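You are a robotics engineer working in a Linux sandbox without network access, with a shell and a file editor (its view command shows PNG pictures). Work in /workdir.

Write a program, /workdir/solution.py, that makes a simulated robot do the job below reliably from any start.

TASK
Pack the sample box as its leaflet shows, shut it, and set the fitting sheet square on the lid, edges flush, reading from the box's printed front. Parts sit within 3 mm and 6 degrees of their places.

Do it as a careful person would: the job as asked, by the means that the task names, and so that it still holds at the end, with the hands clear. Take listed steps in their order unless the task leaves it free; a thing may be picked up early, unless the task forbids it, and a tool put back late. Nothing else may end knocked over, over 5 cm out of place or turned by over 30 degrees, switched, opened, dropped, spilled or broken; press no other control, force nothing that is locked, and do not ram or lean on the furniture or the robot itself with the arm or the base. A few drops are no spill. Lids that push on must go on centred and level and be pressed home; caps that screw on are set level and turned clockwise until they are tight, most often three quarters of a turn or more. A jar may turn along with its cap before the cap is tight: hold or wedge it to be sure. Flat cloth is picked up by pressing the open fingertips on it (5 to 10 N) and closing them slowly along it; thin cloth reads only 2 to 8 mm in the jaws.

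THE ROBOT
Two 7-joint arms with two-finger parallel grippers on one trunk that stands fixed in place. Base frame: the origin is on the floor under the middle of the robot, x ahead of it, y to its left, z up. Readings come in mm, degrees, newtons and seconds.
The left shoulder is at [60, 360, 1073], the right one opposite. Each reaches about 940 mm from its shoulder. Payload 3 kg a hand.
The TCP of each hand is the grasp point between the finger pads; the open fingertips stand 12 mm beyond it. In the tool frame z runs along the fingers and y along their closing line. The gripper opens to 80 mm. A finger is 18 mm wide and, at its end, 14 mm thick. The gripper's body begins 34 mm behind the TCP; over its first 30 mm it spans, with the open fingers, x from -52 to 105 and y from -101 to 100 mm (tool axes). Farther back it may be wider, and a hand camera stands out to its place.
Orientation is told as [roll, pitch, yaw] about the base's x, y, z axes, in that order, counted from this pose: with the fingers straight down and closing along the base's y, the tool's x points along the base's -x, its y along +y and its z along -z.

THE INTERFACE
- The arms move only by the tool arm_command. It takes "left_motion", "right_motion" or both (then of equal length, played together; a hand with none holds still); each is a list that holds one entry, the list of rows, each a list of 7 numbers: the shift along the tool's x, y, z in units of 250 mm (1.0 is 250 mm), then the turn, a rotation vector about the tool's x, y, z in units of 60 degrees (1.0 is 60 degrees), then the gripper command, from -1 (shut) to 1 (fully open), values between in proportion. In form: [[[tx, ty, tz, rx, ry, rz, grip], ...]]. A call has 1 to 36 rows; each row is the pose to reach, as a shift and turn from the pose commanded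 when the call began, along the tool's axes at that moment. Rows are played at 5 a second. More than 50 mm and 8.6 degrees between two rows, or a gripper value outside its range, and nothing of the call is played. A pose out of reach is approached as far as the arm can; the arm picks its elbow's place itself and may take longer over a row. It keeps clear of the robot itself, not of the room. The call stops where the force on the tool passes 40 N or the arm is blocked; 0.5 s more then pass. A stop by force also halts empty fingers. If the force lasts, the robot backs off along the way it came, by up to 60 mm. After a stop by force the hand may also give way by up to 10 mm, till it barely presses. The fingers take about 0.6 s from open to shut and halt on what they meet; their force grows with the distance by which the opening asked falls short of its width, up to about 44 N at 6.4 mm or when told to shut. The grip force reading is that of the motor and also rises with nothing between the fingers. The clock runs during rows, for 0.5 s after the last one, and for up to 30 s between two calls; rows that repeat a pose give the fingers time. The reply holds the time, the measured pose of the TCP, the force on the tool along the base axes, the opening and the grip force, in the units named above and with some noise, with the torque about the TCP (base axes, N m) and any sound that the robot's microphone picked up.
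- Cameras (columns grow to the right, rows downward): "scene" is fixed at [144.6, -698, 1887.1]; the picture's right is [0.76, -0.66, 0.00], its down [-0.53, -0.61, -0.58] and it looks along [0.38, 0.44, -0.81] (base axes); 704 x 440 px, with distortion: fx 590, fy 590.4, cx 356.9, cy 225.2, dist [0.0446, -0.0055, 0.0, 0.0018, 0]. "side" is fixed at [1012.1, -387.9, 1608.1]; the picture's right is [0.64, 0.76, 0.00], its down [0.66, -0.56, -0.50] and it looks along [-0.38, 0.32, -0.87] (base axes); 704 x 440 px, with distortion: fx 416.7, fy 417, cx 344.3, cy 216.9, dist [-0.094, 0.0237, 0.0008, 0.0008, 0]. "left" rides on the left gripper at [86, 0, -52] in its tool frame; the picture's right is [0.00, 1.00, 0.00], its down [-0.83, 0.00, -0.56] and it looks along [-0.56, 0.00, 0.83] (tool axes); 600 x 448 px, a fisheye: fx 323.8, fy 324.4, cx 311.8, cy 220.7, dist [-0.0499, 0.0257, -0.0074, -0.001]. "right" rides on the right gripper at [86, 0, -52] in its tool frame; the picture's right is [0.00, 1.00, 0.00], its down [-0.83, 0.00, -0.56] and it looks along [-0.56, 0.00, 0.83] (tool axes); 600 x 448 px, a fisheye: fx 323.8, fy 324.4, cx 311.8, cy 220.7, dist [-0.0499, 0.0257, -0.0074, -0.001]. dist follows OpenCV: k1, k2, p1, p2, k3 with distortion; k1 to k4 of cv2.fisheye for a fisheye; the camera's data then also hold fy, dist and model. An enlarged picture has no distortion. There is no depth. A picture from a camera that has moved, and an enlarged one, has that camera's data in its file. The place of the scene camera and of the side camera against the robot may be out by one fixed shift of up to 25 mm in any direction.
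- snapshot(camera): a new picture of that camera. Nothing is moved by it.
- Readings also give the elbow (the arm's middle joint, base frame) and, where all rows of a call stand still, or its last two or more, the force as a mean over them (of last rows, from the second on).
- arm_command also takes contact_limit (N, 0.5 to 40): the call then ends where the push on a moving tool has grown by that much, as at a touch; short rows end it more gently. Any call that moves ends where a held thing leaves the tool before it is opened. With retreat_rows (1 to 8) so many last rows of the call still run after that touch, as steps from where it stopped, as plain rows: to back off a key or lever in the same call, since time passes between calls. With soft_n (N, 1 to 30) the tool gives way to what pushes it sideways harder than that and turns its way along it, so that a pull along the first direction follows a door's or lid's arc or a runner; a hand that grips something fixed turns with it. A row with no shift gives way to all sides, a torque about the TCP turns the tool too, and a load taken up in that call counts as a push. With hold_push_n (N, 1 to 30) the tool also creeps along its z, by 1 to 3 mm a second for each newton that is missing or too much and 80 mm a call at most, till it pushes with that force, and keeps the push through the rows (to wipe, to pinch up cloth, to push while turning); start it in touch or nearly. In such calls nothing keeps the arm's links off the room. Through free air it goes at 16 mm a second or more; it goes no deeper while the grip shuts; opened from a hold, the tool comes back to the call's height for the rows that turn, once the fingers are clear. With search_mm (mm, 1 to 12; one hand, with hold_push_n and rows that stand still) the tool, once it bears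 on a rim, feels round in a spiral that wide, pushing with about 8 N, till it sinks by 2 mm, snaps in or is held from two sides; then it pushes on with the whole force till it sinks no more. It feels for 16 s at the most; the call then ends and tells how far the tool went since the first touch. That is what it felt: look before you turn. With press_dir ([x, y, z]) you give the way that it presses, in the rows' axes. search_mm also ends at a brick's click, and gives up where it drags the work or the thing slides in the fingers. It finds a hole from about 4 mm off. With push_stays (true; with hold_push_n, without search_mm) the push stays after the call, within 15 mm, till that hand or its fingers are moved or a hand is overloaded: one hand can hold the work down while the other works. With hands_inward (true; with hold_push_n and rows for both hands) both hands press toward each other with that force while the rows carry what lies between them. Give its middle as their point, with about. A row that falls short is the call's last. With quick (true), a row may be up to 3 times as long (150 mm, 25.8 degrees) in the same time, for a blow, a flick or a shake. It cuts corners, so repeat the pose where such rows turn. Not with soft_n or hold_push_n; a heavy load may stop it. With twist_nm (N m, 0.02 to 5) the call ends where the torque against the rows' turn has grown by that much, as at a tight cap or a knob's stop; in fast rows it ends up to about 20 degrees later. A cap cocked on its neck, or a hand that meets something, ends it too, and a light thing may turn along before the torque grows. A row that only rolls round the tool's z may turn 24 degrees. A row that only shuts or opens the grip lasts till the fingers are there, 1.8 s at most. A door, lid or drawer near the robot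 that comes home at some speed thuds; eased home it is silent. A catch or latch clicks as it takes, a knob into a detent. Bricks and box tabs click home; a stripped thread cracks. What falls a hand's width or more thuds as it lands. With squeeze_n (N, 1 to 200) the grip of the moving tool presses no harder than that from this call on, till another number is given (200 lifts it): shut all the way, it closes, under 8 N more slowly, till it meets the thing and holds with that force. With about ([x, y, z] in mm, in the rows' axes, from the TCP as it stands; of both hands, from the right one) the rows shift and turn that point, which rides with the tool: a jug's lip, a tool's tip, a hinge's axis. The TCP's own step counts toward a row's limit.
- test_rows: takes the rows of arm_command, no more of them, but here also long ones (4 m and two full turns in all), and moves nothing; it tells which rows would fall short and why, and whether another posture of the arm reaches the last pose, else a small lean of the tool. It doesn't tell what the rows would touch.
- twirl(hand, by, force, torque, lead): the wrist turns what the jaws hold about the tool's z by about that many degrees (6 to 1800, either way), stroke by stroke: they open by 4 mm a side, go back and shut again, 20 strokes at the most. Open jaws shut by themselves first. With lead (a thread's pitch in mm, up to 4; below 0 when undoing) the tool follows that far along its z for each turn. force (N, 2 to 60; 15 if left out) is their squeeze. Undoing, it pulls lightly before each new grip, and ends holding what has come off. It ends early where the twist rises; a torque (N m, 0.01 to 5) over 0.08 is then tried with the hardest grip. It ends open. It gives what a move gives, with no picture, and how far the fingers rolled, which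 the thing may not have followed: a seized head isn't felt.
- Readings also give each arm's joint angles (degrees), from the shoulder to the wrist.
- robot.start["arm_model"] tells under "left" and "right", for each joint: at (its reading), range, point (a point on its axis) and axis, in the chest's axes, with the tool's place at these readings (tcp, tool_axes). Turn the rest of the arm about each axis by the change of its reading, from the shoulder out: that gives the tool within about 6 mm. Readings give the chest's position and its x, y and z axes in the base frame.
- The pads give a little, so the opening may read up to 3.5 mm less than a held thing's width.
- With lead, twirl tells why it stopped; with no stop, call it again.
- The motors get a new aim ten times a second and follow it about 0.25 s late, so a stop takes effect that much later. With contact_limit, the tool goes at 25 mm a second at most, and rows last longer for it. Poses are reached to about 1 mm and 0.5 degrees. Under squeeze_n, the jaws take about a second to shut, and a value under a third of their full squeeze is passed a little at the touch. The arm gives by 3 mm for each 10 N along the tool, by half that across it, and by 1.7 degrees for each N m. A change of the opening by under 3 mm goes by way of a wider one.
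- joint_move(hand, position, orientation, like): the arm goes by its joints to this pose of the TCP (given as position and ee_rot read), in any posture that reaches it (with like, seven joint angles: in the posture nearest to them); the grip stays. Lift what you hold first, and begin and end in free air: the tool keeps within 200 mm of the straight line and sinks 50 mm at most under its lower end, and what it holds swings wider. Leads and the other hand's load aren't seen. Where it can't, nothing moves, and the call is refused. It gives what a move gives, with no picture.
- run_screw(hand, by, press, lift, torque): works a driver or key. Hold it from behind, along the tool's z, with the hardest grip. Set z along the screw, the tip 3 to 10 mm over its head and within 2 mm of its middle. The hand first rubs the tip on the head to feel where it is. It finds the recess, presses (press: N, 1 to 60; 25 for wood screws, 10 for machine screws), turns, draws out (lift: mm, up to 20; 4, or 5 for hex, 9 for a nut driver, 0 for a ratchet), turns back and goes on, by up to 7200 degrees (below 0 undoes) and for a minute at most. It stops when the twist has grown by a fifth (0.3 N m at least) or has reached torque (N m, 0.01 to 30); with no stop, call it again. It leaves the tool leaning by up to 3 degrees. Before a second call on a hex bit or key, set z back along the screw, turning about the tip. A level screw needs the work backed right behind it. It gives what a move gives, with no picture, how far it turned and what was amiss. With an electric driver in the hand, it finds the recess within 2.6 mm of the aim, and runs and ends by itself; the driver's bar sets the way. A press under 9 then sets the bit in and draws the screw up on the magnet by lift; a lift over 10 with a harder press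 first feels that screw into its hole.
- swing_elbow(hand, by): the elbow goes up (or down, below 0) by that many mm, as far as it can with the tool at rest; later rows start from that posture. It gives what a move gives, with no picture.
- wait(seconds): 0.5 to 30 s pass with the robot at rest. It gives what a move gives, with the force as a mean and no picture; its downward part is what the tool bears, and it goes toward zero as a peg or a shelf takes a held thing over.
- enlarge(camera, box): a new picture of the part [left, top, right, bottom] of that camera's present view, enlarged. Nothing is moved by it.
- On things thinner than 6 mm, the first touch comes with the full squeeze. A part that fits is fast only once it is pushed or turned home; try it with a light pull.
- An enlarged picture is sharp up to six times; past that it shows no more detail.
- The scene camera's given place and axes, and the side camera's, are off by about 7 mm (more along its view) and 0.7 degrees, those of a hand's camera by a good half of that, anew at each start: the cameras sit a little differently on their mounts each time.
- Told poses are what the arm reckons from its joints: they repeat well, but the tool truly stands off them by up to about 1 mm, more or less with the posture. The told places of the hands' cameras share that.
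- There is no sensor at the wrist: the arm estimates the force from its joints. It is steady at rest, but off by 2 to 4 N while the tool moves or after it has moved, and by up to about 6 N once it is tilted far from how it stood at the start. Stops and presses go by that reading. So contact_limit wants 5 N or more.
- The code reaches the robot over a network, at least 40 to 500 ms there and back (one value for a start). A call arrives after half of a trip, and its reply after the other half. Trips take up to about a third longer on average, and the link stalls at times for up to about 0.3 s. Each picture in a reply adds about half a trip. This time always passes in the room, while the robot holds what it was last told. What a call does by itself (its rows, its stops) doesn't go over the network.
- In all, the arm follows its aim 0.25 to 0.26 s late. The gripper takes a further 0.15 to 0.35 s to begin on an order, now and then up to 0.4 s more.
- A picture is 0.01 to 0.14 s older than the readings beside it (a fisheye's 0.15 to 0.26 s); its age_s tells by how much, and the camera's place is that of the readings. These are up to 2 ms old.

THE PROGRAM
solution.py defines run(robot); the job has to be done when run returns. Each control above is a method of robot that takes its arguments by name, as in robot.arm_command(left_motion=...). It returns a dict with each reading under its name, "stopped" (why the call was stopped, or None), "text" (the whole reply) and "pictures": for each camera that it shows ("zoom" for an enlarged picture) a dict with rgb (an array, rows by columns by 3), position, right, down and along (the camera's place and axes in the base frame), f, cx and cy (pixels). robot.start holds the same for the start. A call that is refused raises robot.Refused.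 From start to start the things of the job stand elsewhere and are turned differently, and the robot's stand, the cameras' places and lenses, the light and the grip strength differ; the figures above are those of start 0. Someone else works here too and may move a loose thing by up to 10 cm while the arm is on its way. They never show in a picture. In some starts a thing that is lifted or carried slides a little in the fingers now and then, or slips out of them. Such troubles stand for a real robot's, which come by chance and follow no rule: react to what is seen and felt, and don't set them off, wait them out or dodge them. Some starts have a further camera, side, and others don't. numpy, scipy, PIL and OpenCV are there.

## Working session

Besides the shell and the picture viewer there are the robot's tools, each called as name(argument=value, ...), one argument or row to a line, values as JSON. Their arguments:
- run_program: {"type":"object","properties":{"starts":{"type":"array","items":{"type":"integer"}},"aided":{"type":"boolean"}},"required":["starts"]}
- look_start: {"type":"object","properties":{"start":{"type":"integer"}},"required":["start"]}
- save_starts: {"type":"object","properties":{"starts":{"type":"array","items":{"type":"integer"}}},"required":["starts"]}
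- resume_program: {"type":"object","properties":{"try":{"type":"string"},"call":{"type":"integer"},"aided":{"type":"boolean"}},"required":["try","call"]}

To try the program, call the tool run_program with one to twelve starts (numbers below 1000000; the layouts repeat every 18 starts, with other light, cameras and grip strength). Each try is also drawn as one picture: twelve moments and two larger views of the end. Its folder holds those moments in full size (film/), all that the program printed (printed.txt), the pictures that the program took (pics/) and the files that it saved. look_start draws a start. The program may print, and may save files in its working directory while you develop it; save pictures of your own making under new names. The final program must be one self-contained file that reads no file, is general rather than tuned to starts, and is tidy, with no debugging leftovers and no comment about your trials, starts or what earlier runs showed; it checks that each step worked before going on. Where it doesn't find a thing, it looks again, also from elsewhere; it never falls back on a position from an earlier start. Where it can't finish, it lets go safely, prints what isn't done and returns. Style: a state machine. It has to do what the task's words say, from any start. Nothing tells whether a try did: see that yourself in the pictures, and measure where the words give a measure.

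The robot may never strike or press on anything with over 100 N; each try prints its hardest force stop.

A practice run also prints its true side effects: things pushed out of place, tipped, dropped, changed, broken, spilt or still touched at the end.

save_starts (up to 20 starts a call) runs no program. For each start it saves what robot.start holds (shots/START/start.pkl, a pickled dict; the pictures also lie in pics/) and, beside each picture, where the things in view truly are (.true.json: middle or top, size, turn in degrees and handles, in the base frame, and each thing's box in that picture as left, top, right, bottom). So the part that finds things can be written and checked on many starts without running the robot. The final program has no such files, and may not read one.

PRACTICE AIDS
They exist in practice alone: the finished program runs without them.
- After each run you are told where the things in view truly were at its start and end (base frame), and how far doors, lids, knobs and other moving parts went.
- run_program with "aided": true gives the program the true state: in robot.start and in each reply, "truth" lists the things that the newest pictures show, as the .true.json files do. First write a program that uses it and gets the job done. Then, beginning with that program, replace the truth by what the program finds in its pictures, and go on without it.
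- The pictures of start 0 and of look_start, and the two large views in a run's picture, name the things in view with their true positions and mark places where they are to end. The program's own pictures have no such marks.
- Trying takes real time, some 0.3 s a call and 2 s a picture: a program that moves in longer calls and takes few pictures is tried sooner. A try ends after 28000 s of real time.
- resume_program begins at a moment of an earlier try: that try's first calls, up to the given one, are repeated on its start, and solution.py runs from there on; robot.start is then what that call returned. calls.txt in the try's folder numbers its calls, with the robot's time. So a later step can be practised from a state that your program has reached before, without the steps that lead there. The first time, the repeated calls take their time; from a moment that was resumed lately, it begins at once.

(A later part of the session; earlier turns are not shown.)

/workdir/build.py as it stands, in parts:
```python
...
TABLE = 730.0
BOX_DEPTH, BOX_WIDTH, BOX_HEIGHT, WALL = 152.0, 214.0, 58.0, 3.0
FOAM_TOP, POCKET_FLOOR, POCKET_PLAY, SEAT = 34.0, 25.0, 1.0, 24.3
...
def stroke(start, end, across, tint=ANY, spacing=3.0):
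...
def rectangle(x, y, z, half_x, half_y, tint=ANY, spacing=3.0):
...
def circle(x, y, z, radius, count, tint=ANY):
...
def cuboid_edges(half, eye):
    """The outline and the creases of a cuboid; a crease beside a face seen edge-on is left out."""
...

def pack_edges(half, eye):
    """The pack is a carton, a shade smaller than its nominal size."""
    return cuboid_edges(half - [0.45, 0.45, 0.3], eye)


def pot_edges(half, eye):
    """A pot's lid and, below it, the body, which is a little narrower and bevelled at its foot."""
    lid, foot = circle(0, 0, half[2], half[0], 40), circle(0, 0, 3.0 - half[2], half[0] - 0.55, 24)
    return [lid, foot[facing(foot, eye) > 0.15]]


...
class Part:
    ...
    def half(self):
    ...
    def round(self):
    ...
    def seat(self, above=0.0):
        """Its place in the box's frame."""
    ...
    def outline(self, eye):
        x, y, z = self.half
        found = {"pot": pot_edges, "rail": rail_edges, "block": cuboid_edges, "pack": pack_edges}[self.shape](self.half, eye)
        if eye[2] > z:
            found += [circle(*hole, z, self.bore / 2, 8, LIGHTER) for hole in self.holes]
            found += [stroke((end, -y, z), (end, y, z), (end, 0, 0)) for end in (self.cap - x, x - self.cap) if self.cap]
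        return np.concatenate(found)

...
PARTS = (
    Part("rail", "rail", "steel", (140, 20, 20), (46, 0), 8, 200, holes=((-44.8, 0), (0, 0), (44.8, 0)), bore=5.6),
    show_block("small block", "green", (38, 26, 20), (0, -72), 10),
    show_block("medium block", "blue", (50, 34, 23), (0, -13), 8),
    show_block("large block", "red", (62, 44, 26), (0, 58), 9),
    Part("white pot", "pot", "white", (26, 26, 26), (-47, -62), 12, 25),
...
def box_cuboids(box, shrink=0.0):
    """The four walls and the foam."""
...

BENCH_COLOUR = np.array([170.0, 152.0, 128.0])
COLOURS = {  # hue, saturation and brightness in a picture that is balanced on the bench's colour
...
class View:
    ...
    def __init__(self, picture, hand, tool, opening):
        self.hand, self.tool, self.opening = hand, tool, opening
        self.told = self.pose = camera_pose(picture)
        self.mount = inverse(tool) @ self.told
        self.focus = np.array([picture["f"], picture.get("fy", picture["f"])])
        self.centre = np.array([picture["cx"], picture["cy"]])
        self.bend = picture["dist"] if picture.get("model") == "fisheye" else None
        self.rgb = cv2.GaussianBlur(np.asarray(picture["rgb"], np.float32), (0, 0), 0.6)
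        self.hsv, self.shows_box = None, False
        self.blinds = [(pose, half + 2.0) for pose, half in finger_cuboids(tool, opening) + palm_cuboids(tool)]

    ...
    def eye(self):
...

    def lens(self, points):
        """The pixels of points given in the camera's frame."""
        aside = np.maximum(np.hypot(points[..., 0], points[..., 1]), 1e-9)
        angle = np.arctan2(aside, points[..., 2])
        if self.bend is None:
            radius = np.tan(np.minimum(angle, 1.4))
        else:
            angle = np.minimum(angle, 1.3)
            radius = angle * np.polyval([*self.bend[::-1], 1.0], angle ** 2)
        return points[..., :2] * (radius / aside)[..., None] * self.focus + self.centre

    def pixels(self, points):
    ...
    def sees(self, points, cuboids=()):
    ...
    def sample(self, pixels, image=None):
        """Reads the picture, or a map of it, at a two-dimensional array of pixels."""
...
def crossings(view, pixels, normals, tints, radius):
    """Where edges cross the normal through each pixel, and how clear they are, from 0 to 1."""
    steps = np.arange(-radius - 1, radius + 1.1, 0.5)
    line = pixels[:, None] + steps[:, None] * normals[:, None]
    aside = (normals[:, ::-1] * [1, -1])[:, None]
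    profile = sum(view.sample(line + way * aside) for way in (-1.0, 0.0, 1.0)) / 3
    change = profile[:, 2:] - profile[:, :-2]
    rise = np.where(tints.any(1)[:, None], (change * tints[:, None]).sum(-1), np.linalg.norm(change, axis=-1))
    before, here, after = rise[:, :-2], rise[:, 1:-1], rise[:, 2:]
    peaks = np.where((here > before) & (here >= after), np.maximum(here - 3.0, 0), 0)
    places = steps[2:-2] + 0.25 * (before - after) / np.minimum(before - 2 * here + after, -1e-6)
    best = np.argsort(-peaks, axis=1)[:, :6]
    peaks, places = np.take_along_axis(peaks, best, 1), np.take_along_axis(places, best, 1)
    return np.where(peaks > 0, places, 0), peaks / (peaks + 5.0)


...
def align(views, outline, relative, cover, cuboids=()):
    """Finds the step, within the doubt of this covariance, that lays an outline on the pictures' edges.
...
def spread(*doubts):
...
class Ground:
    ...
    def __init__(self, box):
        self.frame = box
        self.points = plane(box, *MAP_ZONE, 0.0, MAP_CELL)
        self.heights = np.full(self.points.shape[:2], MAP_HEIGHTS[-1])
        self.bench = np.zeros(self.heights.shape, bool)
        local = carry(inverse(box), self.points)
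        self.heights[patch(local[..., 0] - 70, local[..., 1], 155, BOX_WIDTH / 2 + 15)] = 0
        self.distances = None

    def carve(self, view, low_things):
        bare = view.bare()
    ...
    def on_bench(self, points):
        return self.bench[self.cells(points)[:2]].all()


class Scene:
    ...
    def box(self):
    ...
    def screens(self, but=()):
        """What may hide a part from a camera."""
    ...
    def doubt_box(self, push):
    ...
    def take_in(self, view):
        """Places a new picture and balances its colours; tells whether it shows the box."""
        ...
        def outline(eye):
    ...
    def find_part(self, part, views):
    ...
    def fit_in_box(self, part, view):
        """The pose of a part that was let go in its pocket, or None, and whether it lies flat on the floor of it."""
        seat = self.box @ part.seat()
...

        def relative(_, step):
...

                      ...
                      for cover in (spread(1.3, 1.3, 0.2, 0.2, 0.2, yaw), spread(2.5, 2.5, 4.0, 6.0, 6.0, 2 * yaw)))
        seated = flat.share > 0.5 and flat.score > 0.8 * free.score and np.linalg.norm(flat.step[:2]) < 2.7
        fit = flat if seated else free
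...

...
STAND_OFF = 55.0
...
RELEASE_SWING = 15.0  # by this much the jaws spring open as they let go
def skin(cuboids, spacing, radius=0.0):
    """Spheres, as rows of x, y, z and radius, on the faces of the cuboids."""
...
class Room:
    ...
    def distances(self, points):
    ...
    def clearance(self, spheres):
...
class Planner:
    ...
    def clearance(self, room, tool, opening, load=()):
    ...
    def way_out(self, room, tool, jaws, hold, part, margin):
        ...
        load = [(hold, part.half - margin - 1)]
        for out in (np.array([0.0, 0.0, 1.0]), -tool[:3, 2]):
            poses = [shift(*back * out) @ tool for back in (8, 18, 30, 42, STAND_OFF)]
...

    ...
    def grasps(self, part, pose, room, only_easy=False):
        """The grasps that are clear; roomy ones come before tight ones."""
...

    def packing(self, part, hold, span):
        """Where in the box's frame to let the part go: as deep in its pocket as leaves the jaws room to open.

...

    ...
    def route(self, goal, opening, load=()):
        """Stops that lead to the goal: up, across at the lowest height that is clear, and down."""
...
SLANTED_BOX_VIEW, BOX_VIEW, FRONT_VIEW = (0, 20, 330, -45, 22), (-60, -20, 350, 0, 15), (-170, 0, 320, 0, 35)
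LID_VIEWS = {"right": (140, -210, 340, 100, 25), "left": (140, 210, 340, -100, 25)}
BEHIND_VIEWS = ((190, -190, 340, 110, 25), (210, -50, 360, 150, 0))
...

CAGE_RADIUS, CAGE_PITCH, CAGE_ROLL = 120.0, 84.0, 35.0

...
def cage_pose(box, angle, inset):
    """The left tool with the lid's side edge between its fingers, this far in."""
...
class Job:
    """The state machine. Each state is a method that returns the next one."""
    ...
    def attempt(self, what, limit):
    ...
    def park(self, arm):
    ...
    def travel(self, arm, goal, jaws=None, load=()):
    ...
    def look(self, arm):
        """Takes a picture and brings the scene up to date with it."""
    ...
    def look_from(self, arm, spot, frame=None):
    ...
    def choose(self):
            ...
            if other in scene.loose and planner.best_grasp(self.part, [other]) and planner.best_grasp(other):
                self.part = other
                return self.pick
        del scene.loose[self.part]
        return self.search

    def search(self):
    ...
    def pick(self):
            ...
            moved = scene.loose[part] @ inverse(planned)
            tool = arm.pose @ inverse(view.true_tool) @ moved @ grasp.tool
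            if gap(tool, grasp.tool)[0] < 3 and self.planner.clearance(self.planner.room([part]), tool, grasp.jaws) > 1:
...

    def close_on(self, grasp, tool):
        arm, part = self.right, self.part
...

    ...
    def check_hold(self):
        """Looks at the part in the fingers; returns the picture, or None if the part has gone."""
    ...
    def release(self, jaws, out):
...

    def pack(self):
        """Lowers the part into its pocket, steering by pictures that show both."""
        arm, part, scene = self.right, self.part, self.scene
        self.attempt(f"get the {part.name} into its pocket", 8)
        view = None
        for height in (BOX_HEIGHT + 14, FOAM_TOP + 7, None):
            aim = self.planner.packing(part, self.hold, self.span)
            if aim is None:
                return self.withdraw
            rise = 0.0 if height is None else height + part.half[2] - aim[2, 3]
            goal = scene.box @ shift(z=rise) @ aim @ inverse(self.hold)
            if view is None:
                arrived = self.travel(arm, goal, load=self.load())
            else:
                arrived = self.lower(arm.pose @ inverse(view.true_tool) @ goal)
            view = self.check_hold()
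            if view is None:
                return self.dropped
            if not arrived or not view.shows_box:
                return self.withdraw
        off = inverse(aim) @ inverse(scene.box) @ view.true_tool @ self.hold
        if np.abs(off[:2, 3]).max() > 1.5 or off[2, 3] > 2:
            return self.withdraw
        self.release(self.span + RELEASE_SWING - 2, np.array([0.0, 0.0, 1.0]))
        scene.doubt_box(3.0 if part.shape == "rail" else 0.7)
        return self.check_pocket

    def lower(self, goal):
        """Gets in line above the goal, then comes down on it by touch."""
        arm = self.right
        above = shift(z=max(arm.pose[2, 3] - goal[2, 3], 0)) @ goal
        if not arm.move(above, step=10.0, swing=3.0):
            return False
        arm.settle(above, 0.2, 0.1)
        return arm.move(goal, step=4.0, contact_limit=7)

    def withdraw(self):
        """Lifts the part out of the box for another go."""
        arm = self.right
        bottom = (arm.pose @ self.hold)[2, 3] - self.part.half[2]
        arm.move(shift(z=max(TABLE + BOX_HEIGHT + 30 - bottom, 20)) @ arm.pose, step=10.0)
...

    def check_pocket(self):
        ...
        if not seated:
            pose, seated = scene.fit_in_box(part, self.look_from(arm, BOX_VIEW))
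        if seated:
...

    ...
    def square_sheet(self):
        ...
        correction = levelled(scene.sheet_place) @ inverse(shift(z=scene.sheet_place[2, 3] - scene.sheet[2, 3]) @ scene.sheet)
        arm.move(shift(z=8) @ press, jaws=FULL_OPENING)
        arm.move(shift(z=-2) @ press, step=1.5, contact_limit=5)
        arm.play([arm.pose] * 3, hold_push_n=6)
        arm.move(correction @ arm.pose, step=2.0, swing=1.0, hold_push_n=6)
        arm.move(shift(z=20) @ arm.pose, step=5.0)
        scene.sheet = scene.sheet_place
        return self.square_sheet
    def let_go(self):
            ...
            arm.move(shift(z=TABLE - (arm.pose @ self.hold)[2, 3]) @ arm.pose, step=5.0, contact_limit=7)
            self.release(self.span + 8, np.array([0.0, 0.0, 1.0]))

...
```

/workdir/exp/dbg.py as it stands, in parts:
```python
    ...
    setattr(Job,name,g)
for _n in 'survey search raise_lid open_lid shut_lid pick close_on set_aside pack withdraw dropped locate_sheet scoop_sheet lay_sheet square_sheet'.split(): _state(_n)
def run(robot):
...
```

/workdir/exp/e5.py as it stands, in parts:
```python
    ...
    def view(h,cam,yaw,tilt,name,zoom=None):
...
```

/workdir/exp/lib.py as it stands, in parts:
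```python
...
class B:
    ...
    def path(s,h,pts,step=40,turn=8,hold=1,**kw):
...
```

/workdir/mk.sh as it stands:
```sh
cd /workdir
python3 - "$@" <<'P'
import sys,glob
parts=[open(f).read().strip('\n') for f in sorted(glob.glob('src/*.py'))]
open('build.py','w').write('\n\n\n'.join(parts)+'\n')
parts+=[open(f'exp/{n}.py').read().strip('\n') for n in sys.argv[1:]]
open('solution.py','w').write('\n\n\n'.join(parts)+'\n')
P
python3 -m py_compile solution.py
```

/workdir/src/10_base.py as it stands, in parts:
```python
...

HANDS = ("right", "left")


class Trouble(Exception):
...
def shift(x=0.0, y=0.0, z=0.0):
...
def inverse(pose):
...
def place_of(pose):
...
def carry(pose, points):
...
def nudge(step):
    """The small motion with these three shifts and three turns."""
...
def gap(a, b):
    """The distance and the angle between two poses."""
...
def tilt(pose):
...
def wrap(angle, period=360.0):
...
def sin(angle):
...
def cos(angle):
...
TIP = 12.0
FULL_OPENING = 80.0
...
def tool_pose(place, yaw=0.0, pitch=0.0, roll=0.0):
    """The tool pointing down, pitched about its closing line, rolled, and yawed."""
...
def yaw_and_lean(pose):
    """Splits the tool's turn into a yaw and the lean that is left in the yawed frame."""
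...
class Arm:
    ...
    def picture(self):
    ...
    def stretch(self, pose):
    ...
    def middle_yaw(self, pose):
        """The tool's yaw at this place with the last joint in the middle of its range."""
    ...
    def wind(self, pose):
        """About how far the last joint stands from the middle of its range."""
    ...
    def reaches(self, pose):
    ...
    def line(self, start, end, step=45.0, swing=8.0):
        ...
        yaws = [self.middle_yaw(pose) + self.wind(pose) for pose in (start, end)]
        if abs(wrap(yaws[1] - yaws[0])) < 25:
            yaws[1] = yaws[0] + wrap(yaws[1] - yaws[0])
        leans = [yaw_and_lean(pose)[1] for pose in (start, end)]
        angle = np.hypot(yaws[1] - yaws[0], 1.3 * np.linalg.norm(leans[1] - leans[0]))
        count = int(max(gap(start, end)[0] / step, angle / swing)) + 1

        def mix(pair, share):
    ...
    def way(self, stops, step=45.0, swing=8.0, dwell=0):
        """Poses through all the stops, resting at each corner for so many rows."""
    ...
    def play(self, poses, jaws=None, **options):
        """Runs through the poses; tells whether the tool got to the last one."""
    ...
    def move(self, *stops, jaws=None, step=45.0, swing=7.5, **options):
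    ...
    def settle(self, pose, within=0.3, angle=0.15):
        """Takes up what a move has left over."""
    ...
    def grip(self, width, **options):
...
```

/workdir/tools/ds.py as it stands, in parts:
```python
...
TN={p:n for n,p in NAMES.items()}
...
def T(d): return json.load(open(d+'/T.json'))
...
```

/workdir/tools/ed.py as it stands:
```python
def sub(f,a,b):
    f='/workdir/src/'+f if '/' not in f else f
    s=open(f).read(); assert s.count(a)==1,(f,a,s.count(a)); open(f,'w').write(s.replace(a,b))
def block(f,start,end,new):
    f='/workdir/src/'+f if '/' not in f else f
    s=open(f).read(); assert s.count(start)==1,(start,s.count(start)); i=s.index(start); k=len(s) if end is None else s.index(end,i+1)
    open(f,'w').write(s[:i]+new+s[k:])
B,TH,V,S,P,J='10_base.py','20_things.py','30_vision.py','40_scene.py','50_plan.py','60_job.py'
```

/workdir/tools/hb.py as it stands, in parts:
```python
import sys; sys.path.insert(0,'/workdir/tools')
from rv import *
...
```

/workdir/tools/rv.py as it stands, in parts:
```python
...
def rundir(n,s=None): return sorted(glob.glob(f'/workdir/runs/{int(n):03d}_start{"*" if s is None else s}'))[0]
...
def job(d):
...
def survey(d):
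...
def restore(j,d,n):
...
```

View /tmp/a.png

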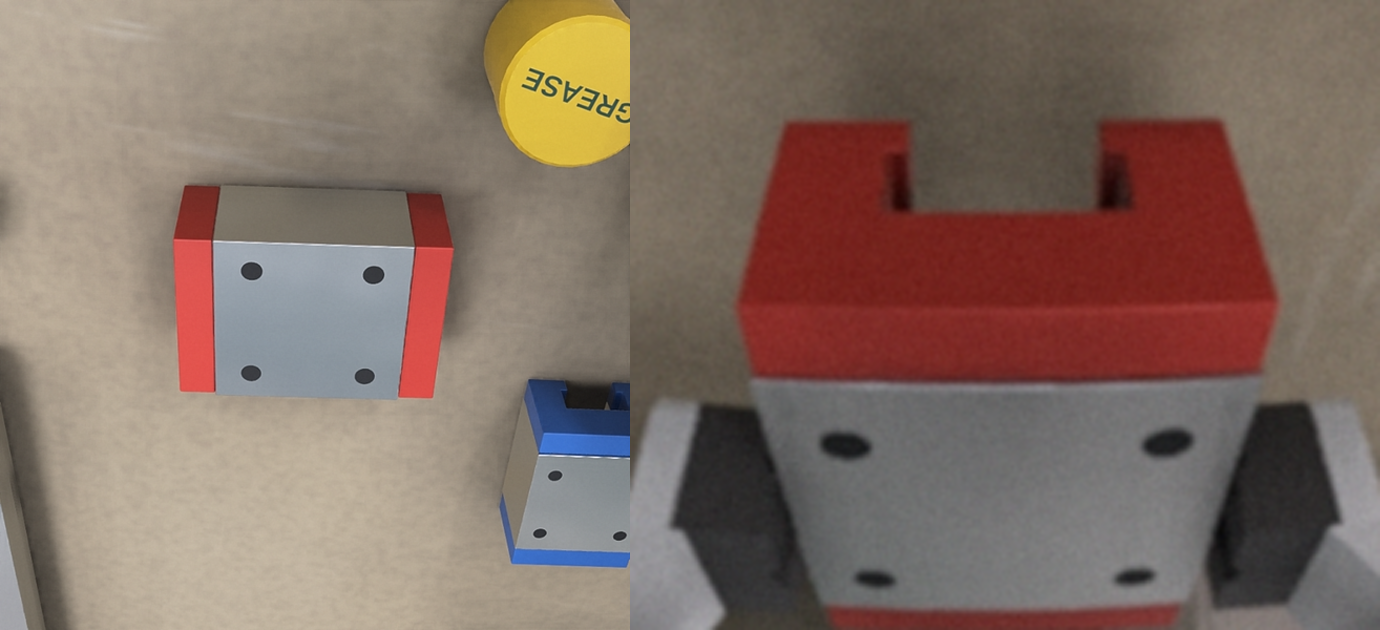

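```bash
cd /workdir && cat > /tmp/e.py <<'E'
import sys; sys.path.insert(0,'/workdir/tools')
from ed import *
sub(TH,'''def pack_edges(''','''def block_edges(half, eye):
    """A show block's steel body and its two end caps, which are a little lower and narrower."""
    x, y, z = half
    body, drop = 0.72 * x + 0.15, 0.45
    caps = np.concatenate(cuboid_edges(half - [0, 0.4, drop], eye + [0, 0, drop]))
    caps[:, 0, 2] -= drop
    found = [caps[(np.abs(caps[:, 0, 0]) > body) | (caps[:, 0, 2] < 0)]]
    return found + [rectangle(0, 0, z, body, y - 0.15)] * int(eye[2] > z)


def pack_edges(''')
sub(TH,'"block": cuboid_edges','"block": block_edges')
sub(TH,'''            found += [stroke((end, -y, z), (end, y, z), (end, 0, 0)) for end in (self.cap - x, x - self.cap) if self.cap]
''','')
sub(TH,'''        x, y, z = self.half
        found = {"pot"''','''        z = self.half[2]
        found = {"pot"''')
E
python3 /tmp/e.py; sh mk.sh; python3 tools/hb.py 12 21 | cut -c1-120
cat > exp/e7.py <<'E'
np.set_printoptions(precision=2,suppress=True,linewidth=200)
def run(robot):
    j=Job(robot); arm=j.right; j.park(j.left); rng=np.random.default_rng(0)
    def err(g): return np.r_[(arm.pose-g)[:3,3]]
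    for base,yaw in (((625,-120),88),((600,0),-5)):
      for mode in ('settle','staged','staged_slow','staged_cl'):
        R=[]
        for k in range(5):
            g=tool_pose((base[0]+rng.normal(),base[1]+rng.normal(),TABLE+150),yaw)
            arm.move(shift(*rng.normal(size=2)*5,50)@g); o=[]
            if mode=='settle':
                arm.move(shift(z=16)@g,step=4.); arm.move(shift(z=2)@g,step=4.); arm.settle(shift(z=2)@g,.2,.1); o.append(err(shift(z=2)@g)[:2])
                arm.move(shift(z=-1)@g,step=4.,contact_limit=7); o.append(err(shift(z=-1)@g)[:2])
                arm.move(shift(z=-6)@g,step=4.,contact_limit=7); o.append(err(shift(z=-6)@g)[:2])
            else:
                for z in (16,8,2,-1,-6):
                    arm.move(shift(z=z)@g,step=1. if mode=='staged_slow' and z<8 else 4.,**(dict(contact_limit=7) if mode=='staged_cl' else {})); o.append(err(shift(z=z)@g)[:2])
            R.append(np.ravel(o))
        R=np.array(R); print(mode,'mean',R.mean(0),'\n   sd',R.std(0))
E
sh mk.sh e7
```

```text
('012_start0', 'rail', 20) 4 [-0.18  0.17  0.26 -0.25  0.17  0.15  0.98  0.18 -0.12 14.3 ]
('012_start2', 'rail', 20) 4 [ 0.02 -0.12  0.03  0.09 -0.23 -0.36  0.97 -0.32  0.29 14.52]
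('012_start2', 'large block', 44) 6 [-0.6  -0.34 -0.24 -1.2  -0.39  0.4   0.94 -0.94  0.18 15.95]
('012_start2', 'small block', 26) 4 [-0.25 -0.11 -0.47 -1.32 -0.14  0.14  0.96  1.36  0.16 14.52]
('012_start2', 'medium block', 34) 10 [-0.25  0.02 -0.23 -1.19 -0.03  0.59  0.91 -0.09  0.17 11.35]
('012_start2', 'white pot', 25) 4 [ 1.35 -0.36 -0.    0.88 -0.43  0.49  0.97  1.14  0.19 10.55]
('012_start2', 'orange pack', 27) 2 [-0.26  0.09 -0.01 -2.11  0.    1.37  0.99  1.74  0.19 10.68]
('012_start2', 'orange pack', 49) 33 [ 0.58 -0.25 -0.4  -1.45 -0.26  1.    0.87  1.72  0.28 10.29]
('012_start8', 'rail', 20) 6 [ 0.14  0.15  0.37  0.19  0.27  0.5   0.99 -0.84 -0.38 13.49]
('021_start0', 'rail', 20) 4 [-0.03  0.7   0.2   0.02  0.66  0.15  0.97 -0.27 -0.   14.12]
('021_start0', 'small block', 25) 16 [ 0.52  0.07 -0.37 -0.53  0.07  0.47  0.93  0.12 -0.28 10.99]
('021_start2', 'rail', 20) 4 [ 0.05 -0.07 -0.79 -0.03 -0.14 -0.73  0.96  0.13  0.28 13.83]
('021_start2', 'large block', 44) 9 [-0.14 -0.49 -0.5  -1.05 -0.57  0.23  0.94  0.11  0.12 14.35]
('021_start2', 'small block', 26) 6 [-0.5  -0.18 -0.96 -1.   -0.26 -0.87  0.94 -3.55  0.2  11.7 ]
('021_start2', 'medium block', 34) 4 [-0.29 -0.06 -1.02 -1.08 -0.08 -0.56  0.95 -2.46  0.08 14.95]
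('021_start2', 'white pot', 25) 4 [ 1.82 -0.55 -0.44  1.38 -0.58 -0.22  0.94  1.4   0.1  12.38]
('021_start2', 'orange pack', 48) 20 [ 1.09 -0.24 -1.02  1.68 -0.5  -1.55  0.87 -4.75  0.16 17.9 ]
```

run_program(
  starts=[2],
)

```text
start 2: the program ran to its end; ended at 383 s after 261 calls; force stops 0; side effects: none; picture: runs/022_start2/film.png
truly, at the start (base frame, mm): white sample box middle [643.0, -8.0, 759.0], turned -98.0 degrees; sample rail middle [800.0, -215.0, 740.0], turned -48.0 degrees; large show block middle [669.0, -236.0, 743.0], turned -90.0 degrees; medium show block middle [574.0, -249.0, 741.0], turned 75.0 degrees; small show block middle [673.0, -314.0, 740.0], turned -111.0 degrees; yellow grease pot middle [486.0, 23.0, 744.0], turned 130.0 degrees; white cap pot middle [467.0, -138.0, 743.0], turned -177.0 degrees; orange seal pack middle [563.0, -176.0, 742.0], turned -110.0 degrees; fitting sheet middle [708.0, 239.0, 765.0], turned -26.0 degrees; blue camera head middle [572.0, -388.0, 779.0], turned -90.0 degrees; green magnet head middle [634.0, -388.0, 781.0], turned -90.0 degrees; red probe head middle [696.0, -388.0, 775.0], turned -90.0 degrees; dock post middle [645.0, -478.0, 775.0], turned -94.0 degrees; tool block middle [665.0, -388.0, 763.0], turned -90.0 degrees; sample box lid middle [788.0, -28.0, 827.0], turned to 150.0 degrees (shut 0.0, open 150.0); yellow nozzle head middle [758.0, -388.0, 776.0], turned -90.0 degrees
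truly, at the end (base frame, mm): white sample box middle [643.0, -8.0, 759.0], turned -98.0 degrees; sample rail middle [800.0, -215.0, 740.0], turned -48.0 degrees; large show block middle [669.0, -236.0, 743.0], turned -90.0 degrees; medium show block middle [574.0, -249.0, 741.0], turned 75.0 degrees; small show block middle [673.0, -314.0, 740.0], turned -111.0 degrees; yellow grease pot middle [486.0, 23.0, 744.0], turned 130.0 degrees; white cap pot middle [467.0, -138.0, 743.0], turned -177.0 degrees; orange seal pack middle [563.0, -176.0, 742.0], turned -110.0 degrees; fitting sheet middle [708.0, 239.0, 765.0], turned -26.0 degrees; sample box lid middle [788.0, -28.0, 827.0], turned to 150.0 degrees (shut 0.0, open 150.0); sheet rest middle [708.0, 239.0, 747.0], turned -110.0 degrees; green magnet head middle [634.0, -388.0, 781.0], turned -90.0 degrees; blue camera head middle [572.0, -388.0, 779.0], turned -90.0 degrees; red probe head middle [696.0, -388.0, 775.0], turned -90.0 degrees; tool block middle [665.0, -388.0, 763.0], turned -90.0 degrees; sample box leaflet middle [1013.0, 66.0, 863.0], turned -92.0 degrees
truly, parts that move: sample box lid turns from 0 (shut) to 150 (open) degrees: 150 at the start, 150 to 150 on the way, 150 at the end
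settle mean [ 0.02  0.05 -0.06  0.35  0.06 -0.17] 
   sd [0.28 0.46 0.46 0.4  0.22 0.41]
staged mean [ 0.16  0.06  0.16  0.12 -0.06 -0.1  -0.24  0.02  0.02 -0.2 ] 
   sd [0.3  0.26 0.61 0.42 0.38 0.28 0.34 0.52 0.52 0.53]
staged_slow mean [-0.05  0.39 -0.03  0.13  0.09 -0.17  0.07  0.03 -0.19  0.09] 
   sd [0.52 0.19 0.54 0.21 0.47 0.12 0.42 0.27 0.52 0.33]
staged_cl mean [ 0.43 -0.06 -0.33  0.1   0.01 -0.2  -0.07 -0.04  0.07  0.18] 
   sd [0.35 0.52 0.4  0.33 0.2  0.15 0.09 0.47 0.28 0.45]
settle mean [ 0.04  0.07  0.2  -0.13  0.06  0.01] 
   sd [0.35 0.2  0.2  0.17 0.03 0.17]
staged mean [ 0.21  0.2  -0.17  0.04  0.13 -0.08  0.01  0.08 -0.15 -0.1 ] 
   sd [0.36 0.43 0.34 0.41 0.27 0.42 0.24 0.34 0.3  0.24]
staged_slow mean [ 0.13  0.12 -0.11 -0.28 -0.01 -0.02  0.05  0.14  0.03 -0.24] 
   sd [0.25 0.42 0.17 0.22 0.4  0.23 0.19 0.37 0.2  0.26]
staged_cl mean [ 0.28 -0.37 -0.   -0.09 -0.    0.23 -0.26  0.01  0.42  0.01] 
   sd [0.16 0.22 0.28 0.32 0.21 0.66 0.22 0.45 0.09 0.41]
```

```bash
cd /workdir && cat > tools/pv.py <<'E'
import sys; sys.path.insert(0,'/workdir/tools')
from rv import *
d=rundir(sys.argv[1],sys.argv[2]); j=job(d); ims=[]
for n in sys.argv[3:]:
    v,m=restore(j,d,'v'+n); sc=j.scene; ok=sc.take_in(v); part=j.part; seat=sc.box@part.seat()
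    rel=lambda _,s: inverse(v.pose)@seat@nudge(s)
    F=[align([v],part.outline,rel,c,sc.screens([part])) for c in (spread(1.3,1.3,.2,.2,.2,1),spread(2.5,2.5,4,6,6,2))]
    for f in F: print(n,ok,f.step,f.samples,f.matched,round(f.score,1),round(f.surprise,1))
    im=cv2.imread(f'{d}/v{n}.png'); c=v.pixels(place_of(seat)).astype(int); K=4; x0,y0=min(max(c[0]-80,0),440),min(max(c[1]-60,0),328)
    im=cv2.resize(im[y0:y0+120,x0:x0+160],None,fx=K,fy=K,interpolation=cv2.INTER_CUBIC)
    for f,col in zip(F,((255,0,255),(0,255,0))):
        P=seat@nudge(f.step); e=part.outline(carry(inverse(P),v.eye)); pts=carry(P,e[:,0]); pts=pts[v.sees(pts,sc.screens([part]))]
        for p in v.pixels(pts): cv2.circle(im,tuple(np.int32((p-[x0,y0]+.5)*K)),2,col,-1)
    ims.append(im)
cv2.imwrite('/tmp/a.png',np.hstack(ims))
E
python3 tools/pv.py 21 2 331 334
```

```text
331 True [0.49 0.56 0.2  0.08 0.   0.2 ] 60 53 30.7 0.8
331 True [ 0.59 -0.71  2.62  0.91  0.18  0.32] 60 60 50.2 0.3
334 True [ 0.38 -0.05  0.03 -0.   -0.01 -0.09] 50 34 24.1 0.1
334 True [ 0.02  0.2   8.1  -3.36 -0.8   0.29] 50 50 38.4 2.2
```

View /tmp/a.png

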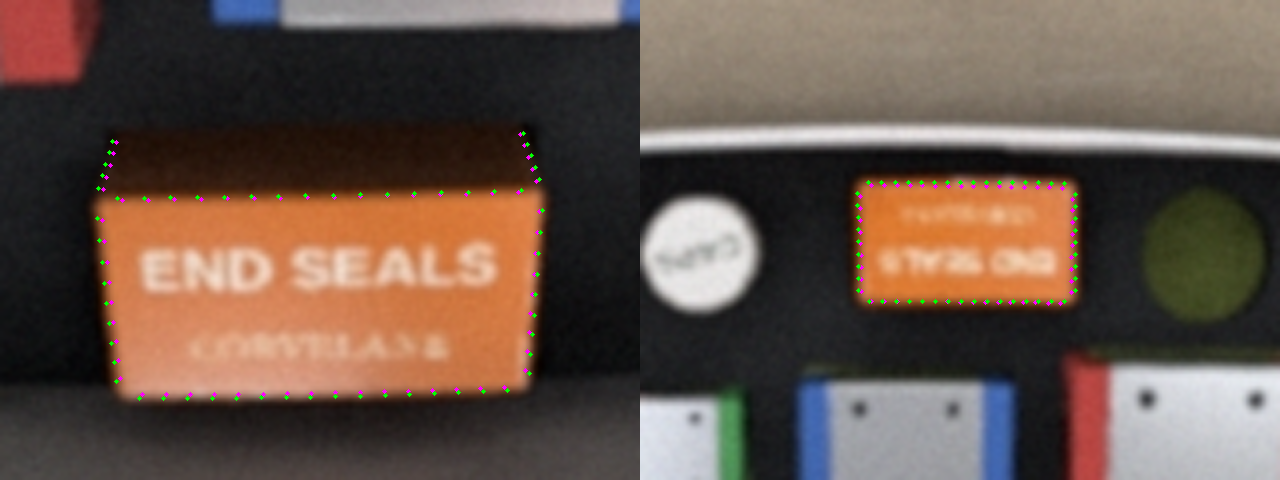

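```bash
cd /workdir && cat > /tmp/c.py <<'E'
import sys; sys.path.insert(0,'/workdir/tools')
from rv import *
import build
G=[1.0]
def crossings(view, pixels, normals, tints, radius):
    steps = np.arange(-radius - 1, radius + 1.1, 0.5)
    line = pixels[:, None] + steps[:, None] * normals[:, None]
    aside = (normals[:, ::-1] * [1, -1])[:, None]
    light = sum(view.sample(line + way * aside, view.light) for way in (-1.0, 0.0, 1.0)) / 3
    def rising(profile):
        change = profile[:, 2:] - profile[:, :-2]
        return np.where(tints.any(1)[:, None], (change * tints[:, None]).sum(-1), np.linalg.norm(change, axis=-1))
    rise, plain = rising(light), rising(light ** (1 / G[0]))
    before, here, after = rise[:, :-2], rise[:, 1:-1], rise[:, 2:]
    peaks = np.where((here > before) & (here >= after), np.maximum(plain[:, 1:-1] - 3.0, 0), 0)
    places = steps[2:-2] + 0.25 * (before - after) / np.minimum(before - 2 * here + after, -1e-6)
    best = np.argsort(-peaks, axis=1)[:, :6]
    peaks, places = np.take_along_axis(peaks, best, 1), np.take_along_axis(places, best, 1)
    return np.where(peaks > 0, places, 0), peaks / (peaks + 5.0)
build.crossings=crossings
def load(j,d,n):
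    v,m=restore(j,d,n); raw=cv2.imread(f'{d}/{n}.png')[:,:,::-1].astype(np.float32)
    v.light=cv2.GaussianBlur(raw**np.float32(G[0]),(0,0),.6); return v,m
if __name__=='__main__':
  for g in (1,1.5,2.2):
    G[0]=g; print('gamma',g)
    d=rundir(21,2); j=job(d); sc=j.scene
    for n in ('v331','v334'):
        v,m=load(j,d,n); sc.take_in(v); o=''
        for part in PARTS[:6]:
            seat=sc.box@part.seat(); f=align([v],part.outline,lambda _,s: inverse(v.pose)@seat@nudge(s),spread(2.5,2.5,4,1,1,2),sc.screens([part]))
            o+=f' {part.name[:3]} {f.step[2]:.1f}({f.score/max(f.samples,1):.2f})'
        print(n,o)
    for d,ns in ((rundir(12,2),'v251 v270 v278 v219 v227 v190 v198'),(rundir(21,2),'v305')):
      j=job(d); sc=j.scene; o=''
      for n in ns.split():
        v,m=load(j,d,n); v.mount = v.mount @ nudge(sc.state[:6]); hold=j.hold
        f=align([v],j.part.outline,lambda _,s: inverse(v.mount)@nudge(s)@hold,spread(2,2,2,.5,1,.5),box_cuboids(sc.box,.7))
        t={x['name']:x for x in m['truth']}.get(TN[j.part]); e=v.tool[:3,:3].T@(place_of(v.tool@nudge(f.step)@hold)-t['centre'])
        o+=f' {j.part.name[:3]} {e[[0,2]].round(1)}({f.score/f.samples:.2f})'
      print(o)
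E
python3 /tmp/c.py
```

```text
gamma 1
v331  rai 0.5(0.83) sma 1.1(0.72) med 0.5(0.77) lar 0.5(0.81) whi 0.4(0.89) ora 2.7(0.83)
v334  rai 1.6(0.71) sma 2.4(0.78) med 2.5(0.76) lar 3.0(0.75) whi 2.2(0.90) ora 8.3(0.75)
 ora [-0.3  0.1](0.64) ora [-0.6  0.2](0.69) ora [ 0.3 -0.1](0.62) whi [0.5 0.4](0.61) whi [1.3 0. ](0.60) lar [-0.1 -0.4](0.64) lar [-0.4 -0.6](0.71)
 ora [ 1.9 -2.3](0.58)
gamma 1.5
v331  rai 0.3(0.88) sma 0.2(0.78) med -0.1(0.80) lar -0.1(0.82) whi -1.4(0.82) ora 1.7(0.83)
v334  rai 0.8(0.83) sma 0.1(0.81) med 0.6(0.79) lar 0.6(0.79) whi -1.7(0.92) ora 4.9(0.85)
 ora [-0.2  0. ](0.66) ora [-0.6  0.2](0.69) ora [ 0.2 -0. ](0.61) whi [0.4 0.4](0.63) whi [0.9 0.2](0.59) lar [ 0.  -0.4](0.64) lar [-0.6 -0.4](0.71)
 ora [ 1.7 -2.3](0.60)
gamma 2.2
v331  rai -0.0(0.84) sma -0.7(0.79) med -0.8(0.77) lar -0.7(0.78) whi -3.7(0.75) ora 0.8(0.82)
v334  rai -0.4(0.84) sma -2.5(0.81) med -2.7(0.79) lar -2.3(0.81) whi -5.2(0.83) ora 1.4(0.88)
 ora [-0.3  0.1](0.66) ora [-0.6  0.2](0.67) ora [-0.   0.1](0.60) whi [0.3 0.5](0.63) whi [0.6 0.4](0.58) lar [ 0.2 -0.5](0.62) lar [-0.9 -0.3](0.68)
 ora [ 1.4 -2.1](0.58)
```

```bash
cd /workdir && cat > /tmp/e.py <<'E'
import sys; sys.path.insert(0,'/workdir/tools')
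from ed import *
sub(V,'''        self.rgb = cv2.GaussianBlur(np.asarray(picture["rgb"], np.float32), (0, 0), 0.6)
''','''        self.light = cv2.GaussianBlur(np.asarray(picture["rgb"], np.float32) ** GAMMA, (0, 0), 0.6)
        self.rgb = self.light ** (1 / GAMMA)
''')
sub(V,"BENCH_COLOUR = ","GAMMA = 1.8\nBENCH_COLOUR = ")
block(V,"    profile = sum(view.sample(line","    places = steps",'''    light = sum(view.sample(line + way * aside, view.light) for way in (-1.0, 0.0, 1.0)) / 3

    def rising(profile):
        change = profile[:, 2:] - profile[:, :-2]
        return np.where(tints.any(1)[:, None], (change * tints[:, None]).sum(-1), np.linalg.norm(change, axis=-1))

    rise, contrast = rising(light), rising(light ** (1 / GAMMA))
    before, here, after = rise[:, :-2], rise[:, 1:-1], rise[:, 2:]
    peaks = np.where((here > before) & (here >= after), np.maximum(contrast[:, 1:-1] - 3.0, 0), 0)
''')
sub(TH,"half - [0.45, 0.45, 0.3]","half - [0.35, 0.35, 0.2]")
sub(TH,"circle(0, 0, half[2], half[0], 40), circle(0, 0, 3.0 - half[2], half[0] - 0.55, 24)","circle(0, 0, half[2], half[0] - 0.2, 40), circle(0, 0, 3.0 - half[2], half[0] - 0.55, 24)")
sub(S,'''        seated = flat.share > 0.5 and flat.score > 0.8 * free.score and np.linalg.norm(flat.step[:2]) < 2.7''','''        level = flat.score > 0.8 * free.score or free.step[2] < 3 and np.linalg.norm(free.step[3:5]) < 3.5
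        seated = level and flat.share > 0.5 and np.linalg.norm(flat.step[:2]) < 2.7''')
E
python3 /tmp/e.py; sh mk.sh; cat > /tmp/c.py <<'E'
import sys; sys.path.insert(0,'/workdir/tools')
from rv import *
d=rundir(21,0); j,views=survey(d); sc=j.scene
v,m=restore(j,d,'v135'); a=j.left
print(yaw_and_lean(a.pose),a.middle_yaw(a.pose),a.wind(a.pose))
for ang in (150,120,90,73,45,22):
  for ins in(-40,0):
    g=cage_pose(sc.box,ang,ins); print(ang,ins,place_of(g),yaw_and_lean(g),round(a.middle_yaw(g)),round(a.wind(g)),round(a.stretch(g)))
g=cage_pose(sc.box,150,-40); st=j.planners[a].route(g,80)
print([place_of(s) for s in st],[round(yaw_and_lean(p)[0]) for p in a.way(st,40,7.5)])
E
python3 /tmp/c.py; grep -n "cage\|def \|RY\|E(" exp/e3.py | head -30
```

```text
(np.float64(257.7260374311065), array([-0.02,  9.16, -0.  ])) -69.36944107520463 -32.90452149368889
150 -40 [813.96  92.6  846.52] (np.float64(119.57133220163307), array([48.98, 69.57,  0.  ])) -50 169 716
150 0 [812.47  52.63 846.52] (np.float64(119.57133220163307), array([48.98, 69.57,  0.  ])) -53 172 719
120 -40 [770.52  94.21 890.9 ] (np.float64(115.00145923708803), array([42.58, 73.34,  0.  ])) -50 165 662
120 0 [769.04  54.24 890.9 ] (np.float64(115.00145923708803), array([42.58, 73.34,  0.  ])) -53 168 665
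90 -40 [710.73  96.43 907.6 ] (np.float64(87.8732353739609), array([ 0., 84., -0.])) -51 139 589
90 0 [709.25  56.46 907.6 ] (np.float64(87.8732353739609), array([ 0., 84., -0.])) -55 142 592
73 -40 [675.62  97.74 902.73] (np.float64(72.54515302772536), array([-24.76,  80.54,  -0.  ])) -51 124 550
73 0 [674.13  57.76 902.73] (np.float64(72.54515302772536), array([-24.76,  80.54,  -0.  ])) -55 128 554
45 -40 [625.57  99.59 873.34] (np.float64(56.175138546288736), array([-48.98,  69.57,  -0.  ])) -52 108 505
45 0 [624.09  59.62 873.34] (np.float64(56.175138546288736), array([-48.98,  69.57,  -0.  ])) -57 113 510
22 -40 [598.76 100.59 833.72] (np.float64(56.175138546288736), array([-48.98,  69.57,  -0.  ])) -52 108 494
22 0 [597.28  60.62 833.72] (np.float64(56.175138546288736), array([-48.98,  69.57,  -0.  ])) -57 113 499
[array([ 759.63,   81.97, 1004.3 ]), array([ 813.96,   92.6 , 1004.3 ]), array([813.96,  92.6 , 846.52])] [258, 264, -89, -82, -75, -69, -62, -55, -48, -42, -35, -28, -22, -15, -8, -1, 5, 12, 19, 25, 32, 39, 46, 52, 59, 66, 73, 79, 86, 93, 99, 106, 113, 120, 120, 120, 120, 120]
1:def run(robot):
4:    def lidpt(a,r,off,y):
6:    def lid(tag):
8:    def sheet(tag,name=None):
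10:    def Q(a): return R@RY(np.clip(a-90,-35,35))@E(0,86,90)
11:    b.move('right',[450,-380,1000],E(0,0,0))
12:    b.path('left',[([600,250,1000],R@E(0,20,45),50),(lidpt(150,120,0,150)+[0,0,60],Q(150),50),(lidpt(150,120,0,150),Q(150),50)])
25:    def hp(edge,S,th,w,zc=2):
26:        Q=S@RY(-(90-th))@E(0,0,-90); up=S@np.array([np.sin(np.radians(th)),0,np.cos(np.radians(th))])
28:    def edge(phi,d=8): return sc+S@np.array([72-(177-d)*np.cos(np.radians(phi)),0,(177-d)*np.sin(np.radians(phi))])
30:    b.path('left',[([600,200,1000],E(0,0,0),80),(p+[0,0,120],q,80)]); print(b.r['left_joint angles'])
```

```bash
cd /workdir && cat > /tmp/e.py <<'E'
import sys; sys.path.insert(0,'/workdir/tools')
from ed import *
sub(B,'''        if abs(wrap(yaws[1] - yaws[0])) < 25:
            yaws[1] = yaws[0] + wrap(yaws[1] - yaws[0])
        leans = [yaw_and_lean(pose)[1] for pose in (start, end)]
''','''        leans = [yaw_and_lean(pose)[1] for pose in (start, end)]
        if abs(wrap(yaws[1] - yaws[0])) < 25 or np.linalg.norm(leans, axis=1).max() > 65:
            yaws[1] = yaws[0] + wrap(yaws[1] - yaws[0])
''')
sub(J,'"left": (140, 210, 340, -100, 25)}','"left": (10, 130, 340, 10, 12)}')
sub(V,'''    def lens(self''','''    def aim(self, pose):
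        """The pose to ask of the arm, so that the tool gets to this pose among the things in the picture."""
        return self.tool @ inverse(self.true_tool) @ pose

    def lens(self''')
sub(J,"tool = arm.pose @ inverse(view.true_tool) @ moved @ grasp.tool","tool = view.aim(moved @ grasp.tool)")
block(J,"    def pack(self):","    def withdraw(self",'''    def pack(self):
        """Brings the part over its pocket and down to the foam, steering by pictures that show both."""
        arm, part, scene = self.right, self.part, self.scene
        self.attempt(f"get the {part.name} into its pocket", 6)
        view = None
        for height in (BOX_HEIGHT + 14, FOAM_TOP + 6):
            aim = self.planner.packing(part, self.hold, self.span)
            if aim is None:
                return self.withdraw
            goal = scene.box @ shift(z=height + part.half[2] - aim[2, 3]) @ aim @ inverse(self.hold)
            arrived = self.lower(view.aim(goal)) if view else self.travel(arm, goal, load=self.load())
            view = self.check_hold()
            if view is None:
                return self.dropped
            if not arrived or not view.shows_box:
                return self.withdraw
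        return self.insert(view)

    def insert(self, view):
        """Sinks the part in its pocket; where it meets the rim, it is tried a little to either side."""
        arm, part, scene = self.right, self.part, self.scene
        for aside in PECKS:
            aim = self.planner.packing(part, self.hold, self.span)
            if aim is None or not view.shows_box:
                break
            self.lower(view.aim(scene.box @ aim @ inverse(self.hold) @ shift(x=aside)))
            view = self.check_hold()
            if view is None:
                return self.dropped
            off = inverse(aim) @ inverse(scene.box) @ view.true_tool @ self.hold
            if view.shows_box and np.abs(off[:2, 3]).max() < 2.2 and off[2, 3] < 1.5 and tilt(off) < 2.5:
                self.release(self.span + RELEASE_SWING - 2, UP)
                scene.doubt_box(3.0 if part.shape == "rail" else 0.7)
                return self.check_pocket
            arm.move(shift(z=max(FOAM_TOP + 4 + part.half[2] - aim[2, 3] - off[2, 3], 3)) @ arm.pose, step=5.0)
        return self.withdraw

    def lower(self, goal):
        """Gets in line above the goal, then comes down on it by touch."""
        arm = self.right
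        above = shift(z=max(arm.pose[2, 3] - goal[2, 3], 0)) @ goal
        return arm.move(above, step=10.0, swing=3.0) and arm.move(goal, step=4.0, contact_limit=7)

''')
sub(J,"self.release(self.span + 8, np.array([0.0, 0.0, 1.0]))","self.release(self.span + RELEASE_SWING, UP)")
sub(J,"CAGE_RADIUS, CAGE_PITCH","PECKS = 0.0, 0.0, -1.0, 1.0, -1.8, 1.8\nCAGE_RADIUS, CAGE_PITCH")
sub(B,'HANDS = ("right", "left")\n','HANDS = ("right", "left")\nUP = np.array([0.0, 0.0, 1.0])\n')
sub(P,"for out in (np.array([0.0, 0.0, 1.0]), -tool[:3, 2]):","for out in (UP, -tool[:3, 2]):")
sub(J,'''            pose, seated = scene.fit_in_box(part, self.look_from(arm, BOX_VIEW))''','''            pose, seated = scene.fit_in_box(part, self.look_from(arm, (part.pocket[0] - 50, part.pocket[1] / 2, 240, 0, 15)))''')
# dragging
sub(P,"    def packing(self",'''    def dragging(self, part, lid=None):
        """Where to press the shut fingertips on a part that no grasp gets at, and how to slide it out, or None."""
        scene, pose = self.scene, self.scene.loose[part]
        room, top = self.room([part], lid), place_of(pose) + UP * part.half[2]
        presses = [tool_pose(top, yaw, pitch) @ shift(-9 * np.sign(pitch), 0, -TIP)
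                   for pitch, yaw in product((0, -15, 15, -30, 30, -45), range(0, 360, 15))]
        presses = [tool for tool in presses if self.arm.reaches(tool) and self.arm.reaches(shift(z=STAND_OFF) @ tool)
                   and all(self.clearance(room, shift(z=up) @ tool, 0) > 4 for up in (0, 25, STAND_OFF))]
        body = skin([(pose, part.half)], 8)[:, :3]
        margin = min(room.distances(body).min() - 1, 6.0)
        for length, way in product((25, 45, 65, 90) if presses else (), range(0, 360, 20)):
            slides = [shift(far * cos(way), far * sin(way)) for far in np.linspace(0, length, 7)]
            if not scene.ground.on_bench(place_of(slides[-1] @ pose)) or any(
                    room.distances(carry(slide, body)).min() < margin for slide in slides):
                continue
            if next(self.grasps(part, slides[-1] @ pose, room, True), None):
                for tool in presses:
                    if all(self.clearance(room, slide @ tool, 0) > 4 for slide in slides):
                        return tool, shift(*place_of(slides[-1]) * 1.1)
        return None

    def packing(self''')
sub(S,'''        return self.bench[self.cells(points)[:2]].all()''','''        return self.whole_bench[self.cells(points)[:2]].all()''')
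sub(S,'''        self.distances = None

    def cells(''','''        self.whole_bench = ndimage.binary_closing(self.bench, np.ones((13, 13)))
        self.distances = None

    def cells(''')
sub(S,"        self.bench = np.zeros(self.heights.shape, bool)\n","        self.bench, self.whole_bench = np.zeros((2, *self.heights.shape), bool)\n")
sub(J,'''                self.part = other
                return self.pick
        del''','''                self.part = other
                return self.pick
        if planner.dragging(self.part):
            return self.drag
        del''')
sub(J,"    def close_on(self",'''    def drag(self):
        """Slides a part out of a tight corner under the fingertips."""
        arm, part, scene = self.right, self.part, self.scene
        self.attempt(f"slide the {part.name} out", 5)
        planned, (tool, slide) = scene.loose[part], self.planner.dragging(part)
        if self.travel(arm, shift(z=STAND_OFF) @ tool, 0.0):
            self.look(arm)
            if part in scene.loose and gap(planned, scene.loose[part])[0] < 4:
                self.slide(arm, tool, slide, 9.0)
                scene.loose[part] = slide @ planned
                arm.grip(FULL_OPENING / 2)
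                self.look(arm)
        return self.choose

    def slide(self, arm, tool, motion, force):
        """Sets the fingertips on a thing at this pose, moves them while they press, and lifts them off."""
        arm.move(shift(z=8) @ tool, step=20.0)
        arm.move(shift(z=-2) @ tool, step=1.5, contact_limit=5)
        press = {"hold_push_n": force, "press_dir": (-arm.pose[2, :3]).tolist()}
        arm.play([arm.pose] * 3, **press)
        arm.move(motion @ arm.pose, step=3.0, swing=1.0, **press)
        arm.move(shift(z=12) @ arm.pose, step=5.0)
        arm.move(shift(z=STAND_OFF - 12) @ arm.pose, step=25.0)

    def close_on(self''')
sub(J,'''        arm.move(shift(z=8) @ press, jaws=FULL_OPENING)
        arm.move(shift(z=-2) @ press, step=1.5, contact_limit=5)
        arm.play([arm.pose] * 3, hold_push_n=6)
        arm.move(correction @ arm.pose, step=2.0, swing=1.0, hold_push_n=6)
        arm.move(shift(z=20) @ arm.pose, step=5.0)
''','''        self.slide(arm, press, correction, 6.0)
''')
E
python3 /tmp/e.py; sed -i "s/for _n in 'survey/for _n in 'drag survey/" exp/dbg.py; sh mk.sh dbg;  cat > /tmp/c.py <<'E'
import sys; sys.path.insert(0,'/workdir/tools')
from rv import *
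d=rundir(21,8); j,views=survey(d); sc=j.scene
v,m=restore(j,d,'v039'); sc.take_in(v); p=PARTS[0]; sc.find_part(p,[v])
t=time.time(); r=j.planner.dragging(p); print(r and (place_of(r[0]),yaw_and_lean(r[0]),place_of(r[1])),time.time()-t)
for pitch in(-30,30): print(carry(tool_pose((0,0,0),0,pitch)@shift(-9*np.sign(pitch),0,-TIP),[[9,0,TIP],[-9,0,TIP]]))
E
python3 /tmp/c.py
```

```text
None 0.6964554786682129
[[-15.59   0.    -9.  ]
 [  0.     0.     0.  ]]
[[ 0.    0.    0.  ]
 [15.59  0.   -9.  ]]
```

```bash
cd /workdir && sed -i 's/shift(-9 \* np.sign(pitch), 0, -TIP)/shift(9 * np.sign(pitch), 0, -TIP)/' src/50_plan.py && sh mk.sh dbg && cat >> /tmp/c.py <<'E'
pose=sc.loose[p]; room=j.planner.room([p]); top=place_of(pose)+UP*10
for pitch in(0,-15,15):
  print([(yaw,round(j.right.stretch(t)),round(j.planner.clearance(room,t,0))) for yaw in range(0,360,30) for t in [tool_pose(top,yaw,pitch)@shift(9*np.sign(pitch),0,-TIP)]])
body = skin([(pose, p.half)], 8)[:, :3]; print(room.distances(body).min())
for way in range(100,260,20):
    s=shift(45*cos(way),45*sin(way)); print(way,sc.ground.on_bench(place_of(s@pose)),room.distances(carry(s,body)).min(),next(j.planner.grasps(p,s@pose,room,True),None) is not None)
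E
python3 /tmp/c.py
```

```text
None 0.6992974281311035
[[-15.59   0.    -9.  ]
 [  0.     0.     0.  ]]
[[ 0.    0.    0.  ]
 [15.59  0.   -9.  ]]
[(0, 695, 14), (30, 695, -2), (60, 695, -8), (90, 695, -8), (120, 695, -8), (150, 695, -8), (180, 695, -8), (210, 695, -8), (240, 695, -8), (270, 695, -8), (300, 695, -8), (330, 695, -8)]
[(0, 656, 6), (30, 660, -8), (60, 675, -8), (90, 696, -8), (120, 719, -8), (150, 736, -8), (180, 743, -30), (210, 738, -38), (240, 721, -20), (270, 698, -8), (300, 677, -8), (330, 661, -8)]
[(0, 743, -30), (30, 738, -38), (60, 721, -20), (90, 698, -8), (120, 677, -8), (150, 661, -8), (180, 656, -8), (210, 660, -8), (240, 675, -8), (270, 696, -8), (300, 719, -8), (330, 736, -8)]
42.373546489791295
100 True 53.577803674485025 False
120 True 38.91654735888286 False
140 True 27.941125496954278 False
160 True 10.970562748477139 False
180 True 0.0 False
200 True 0.0 False
220 True 6.0 False
240 False 12.0 False
```

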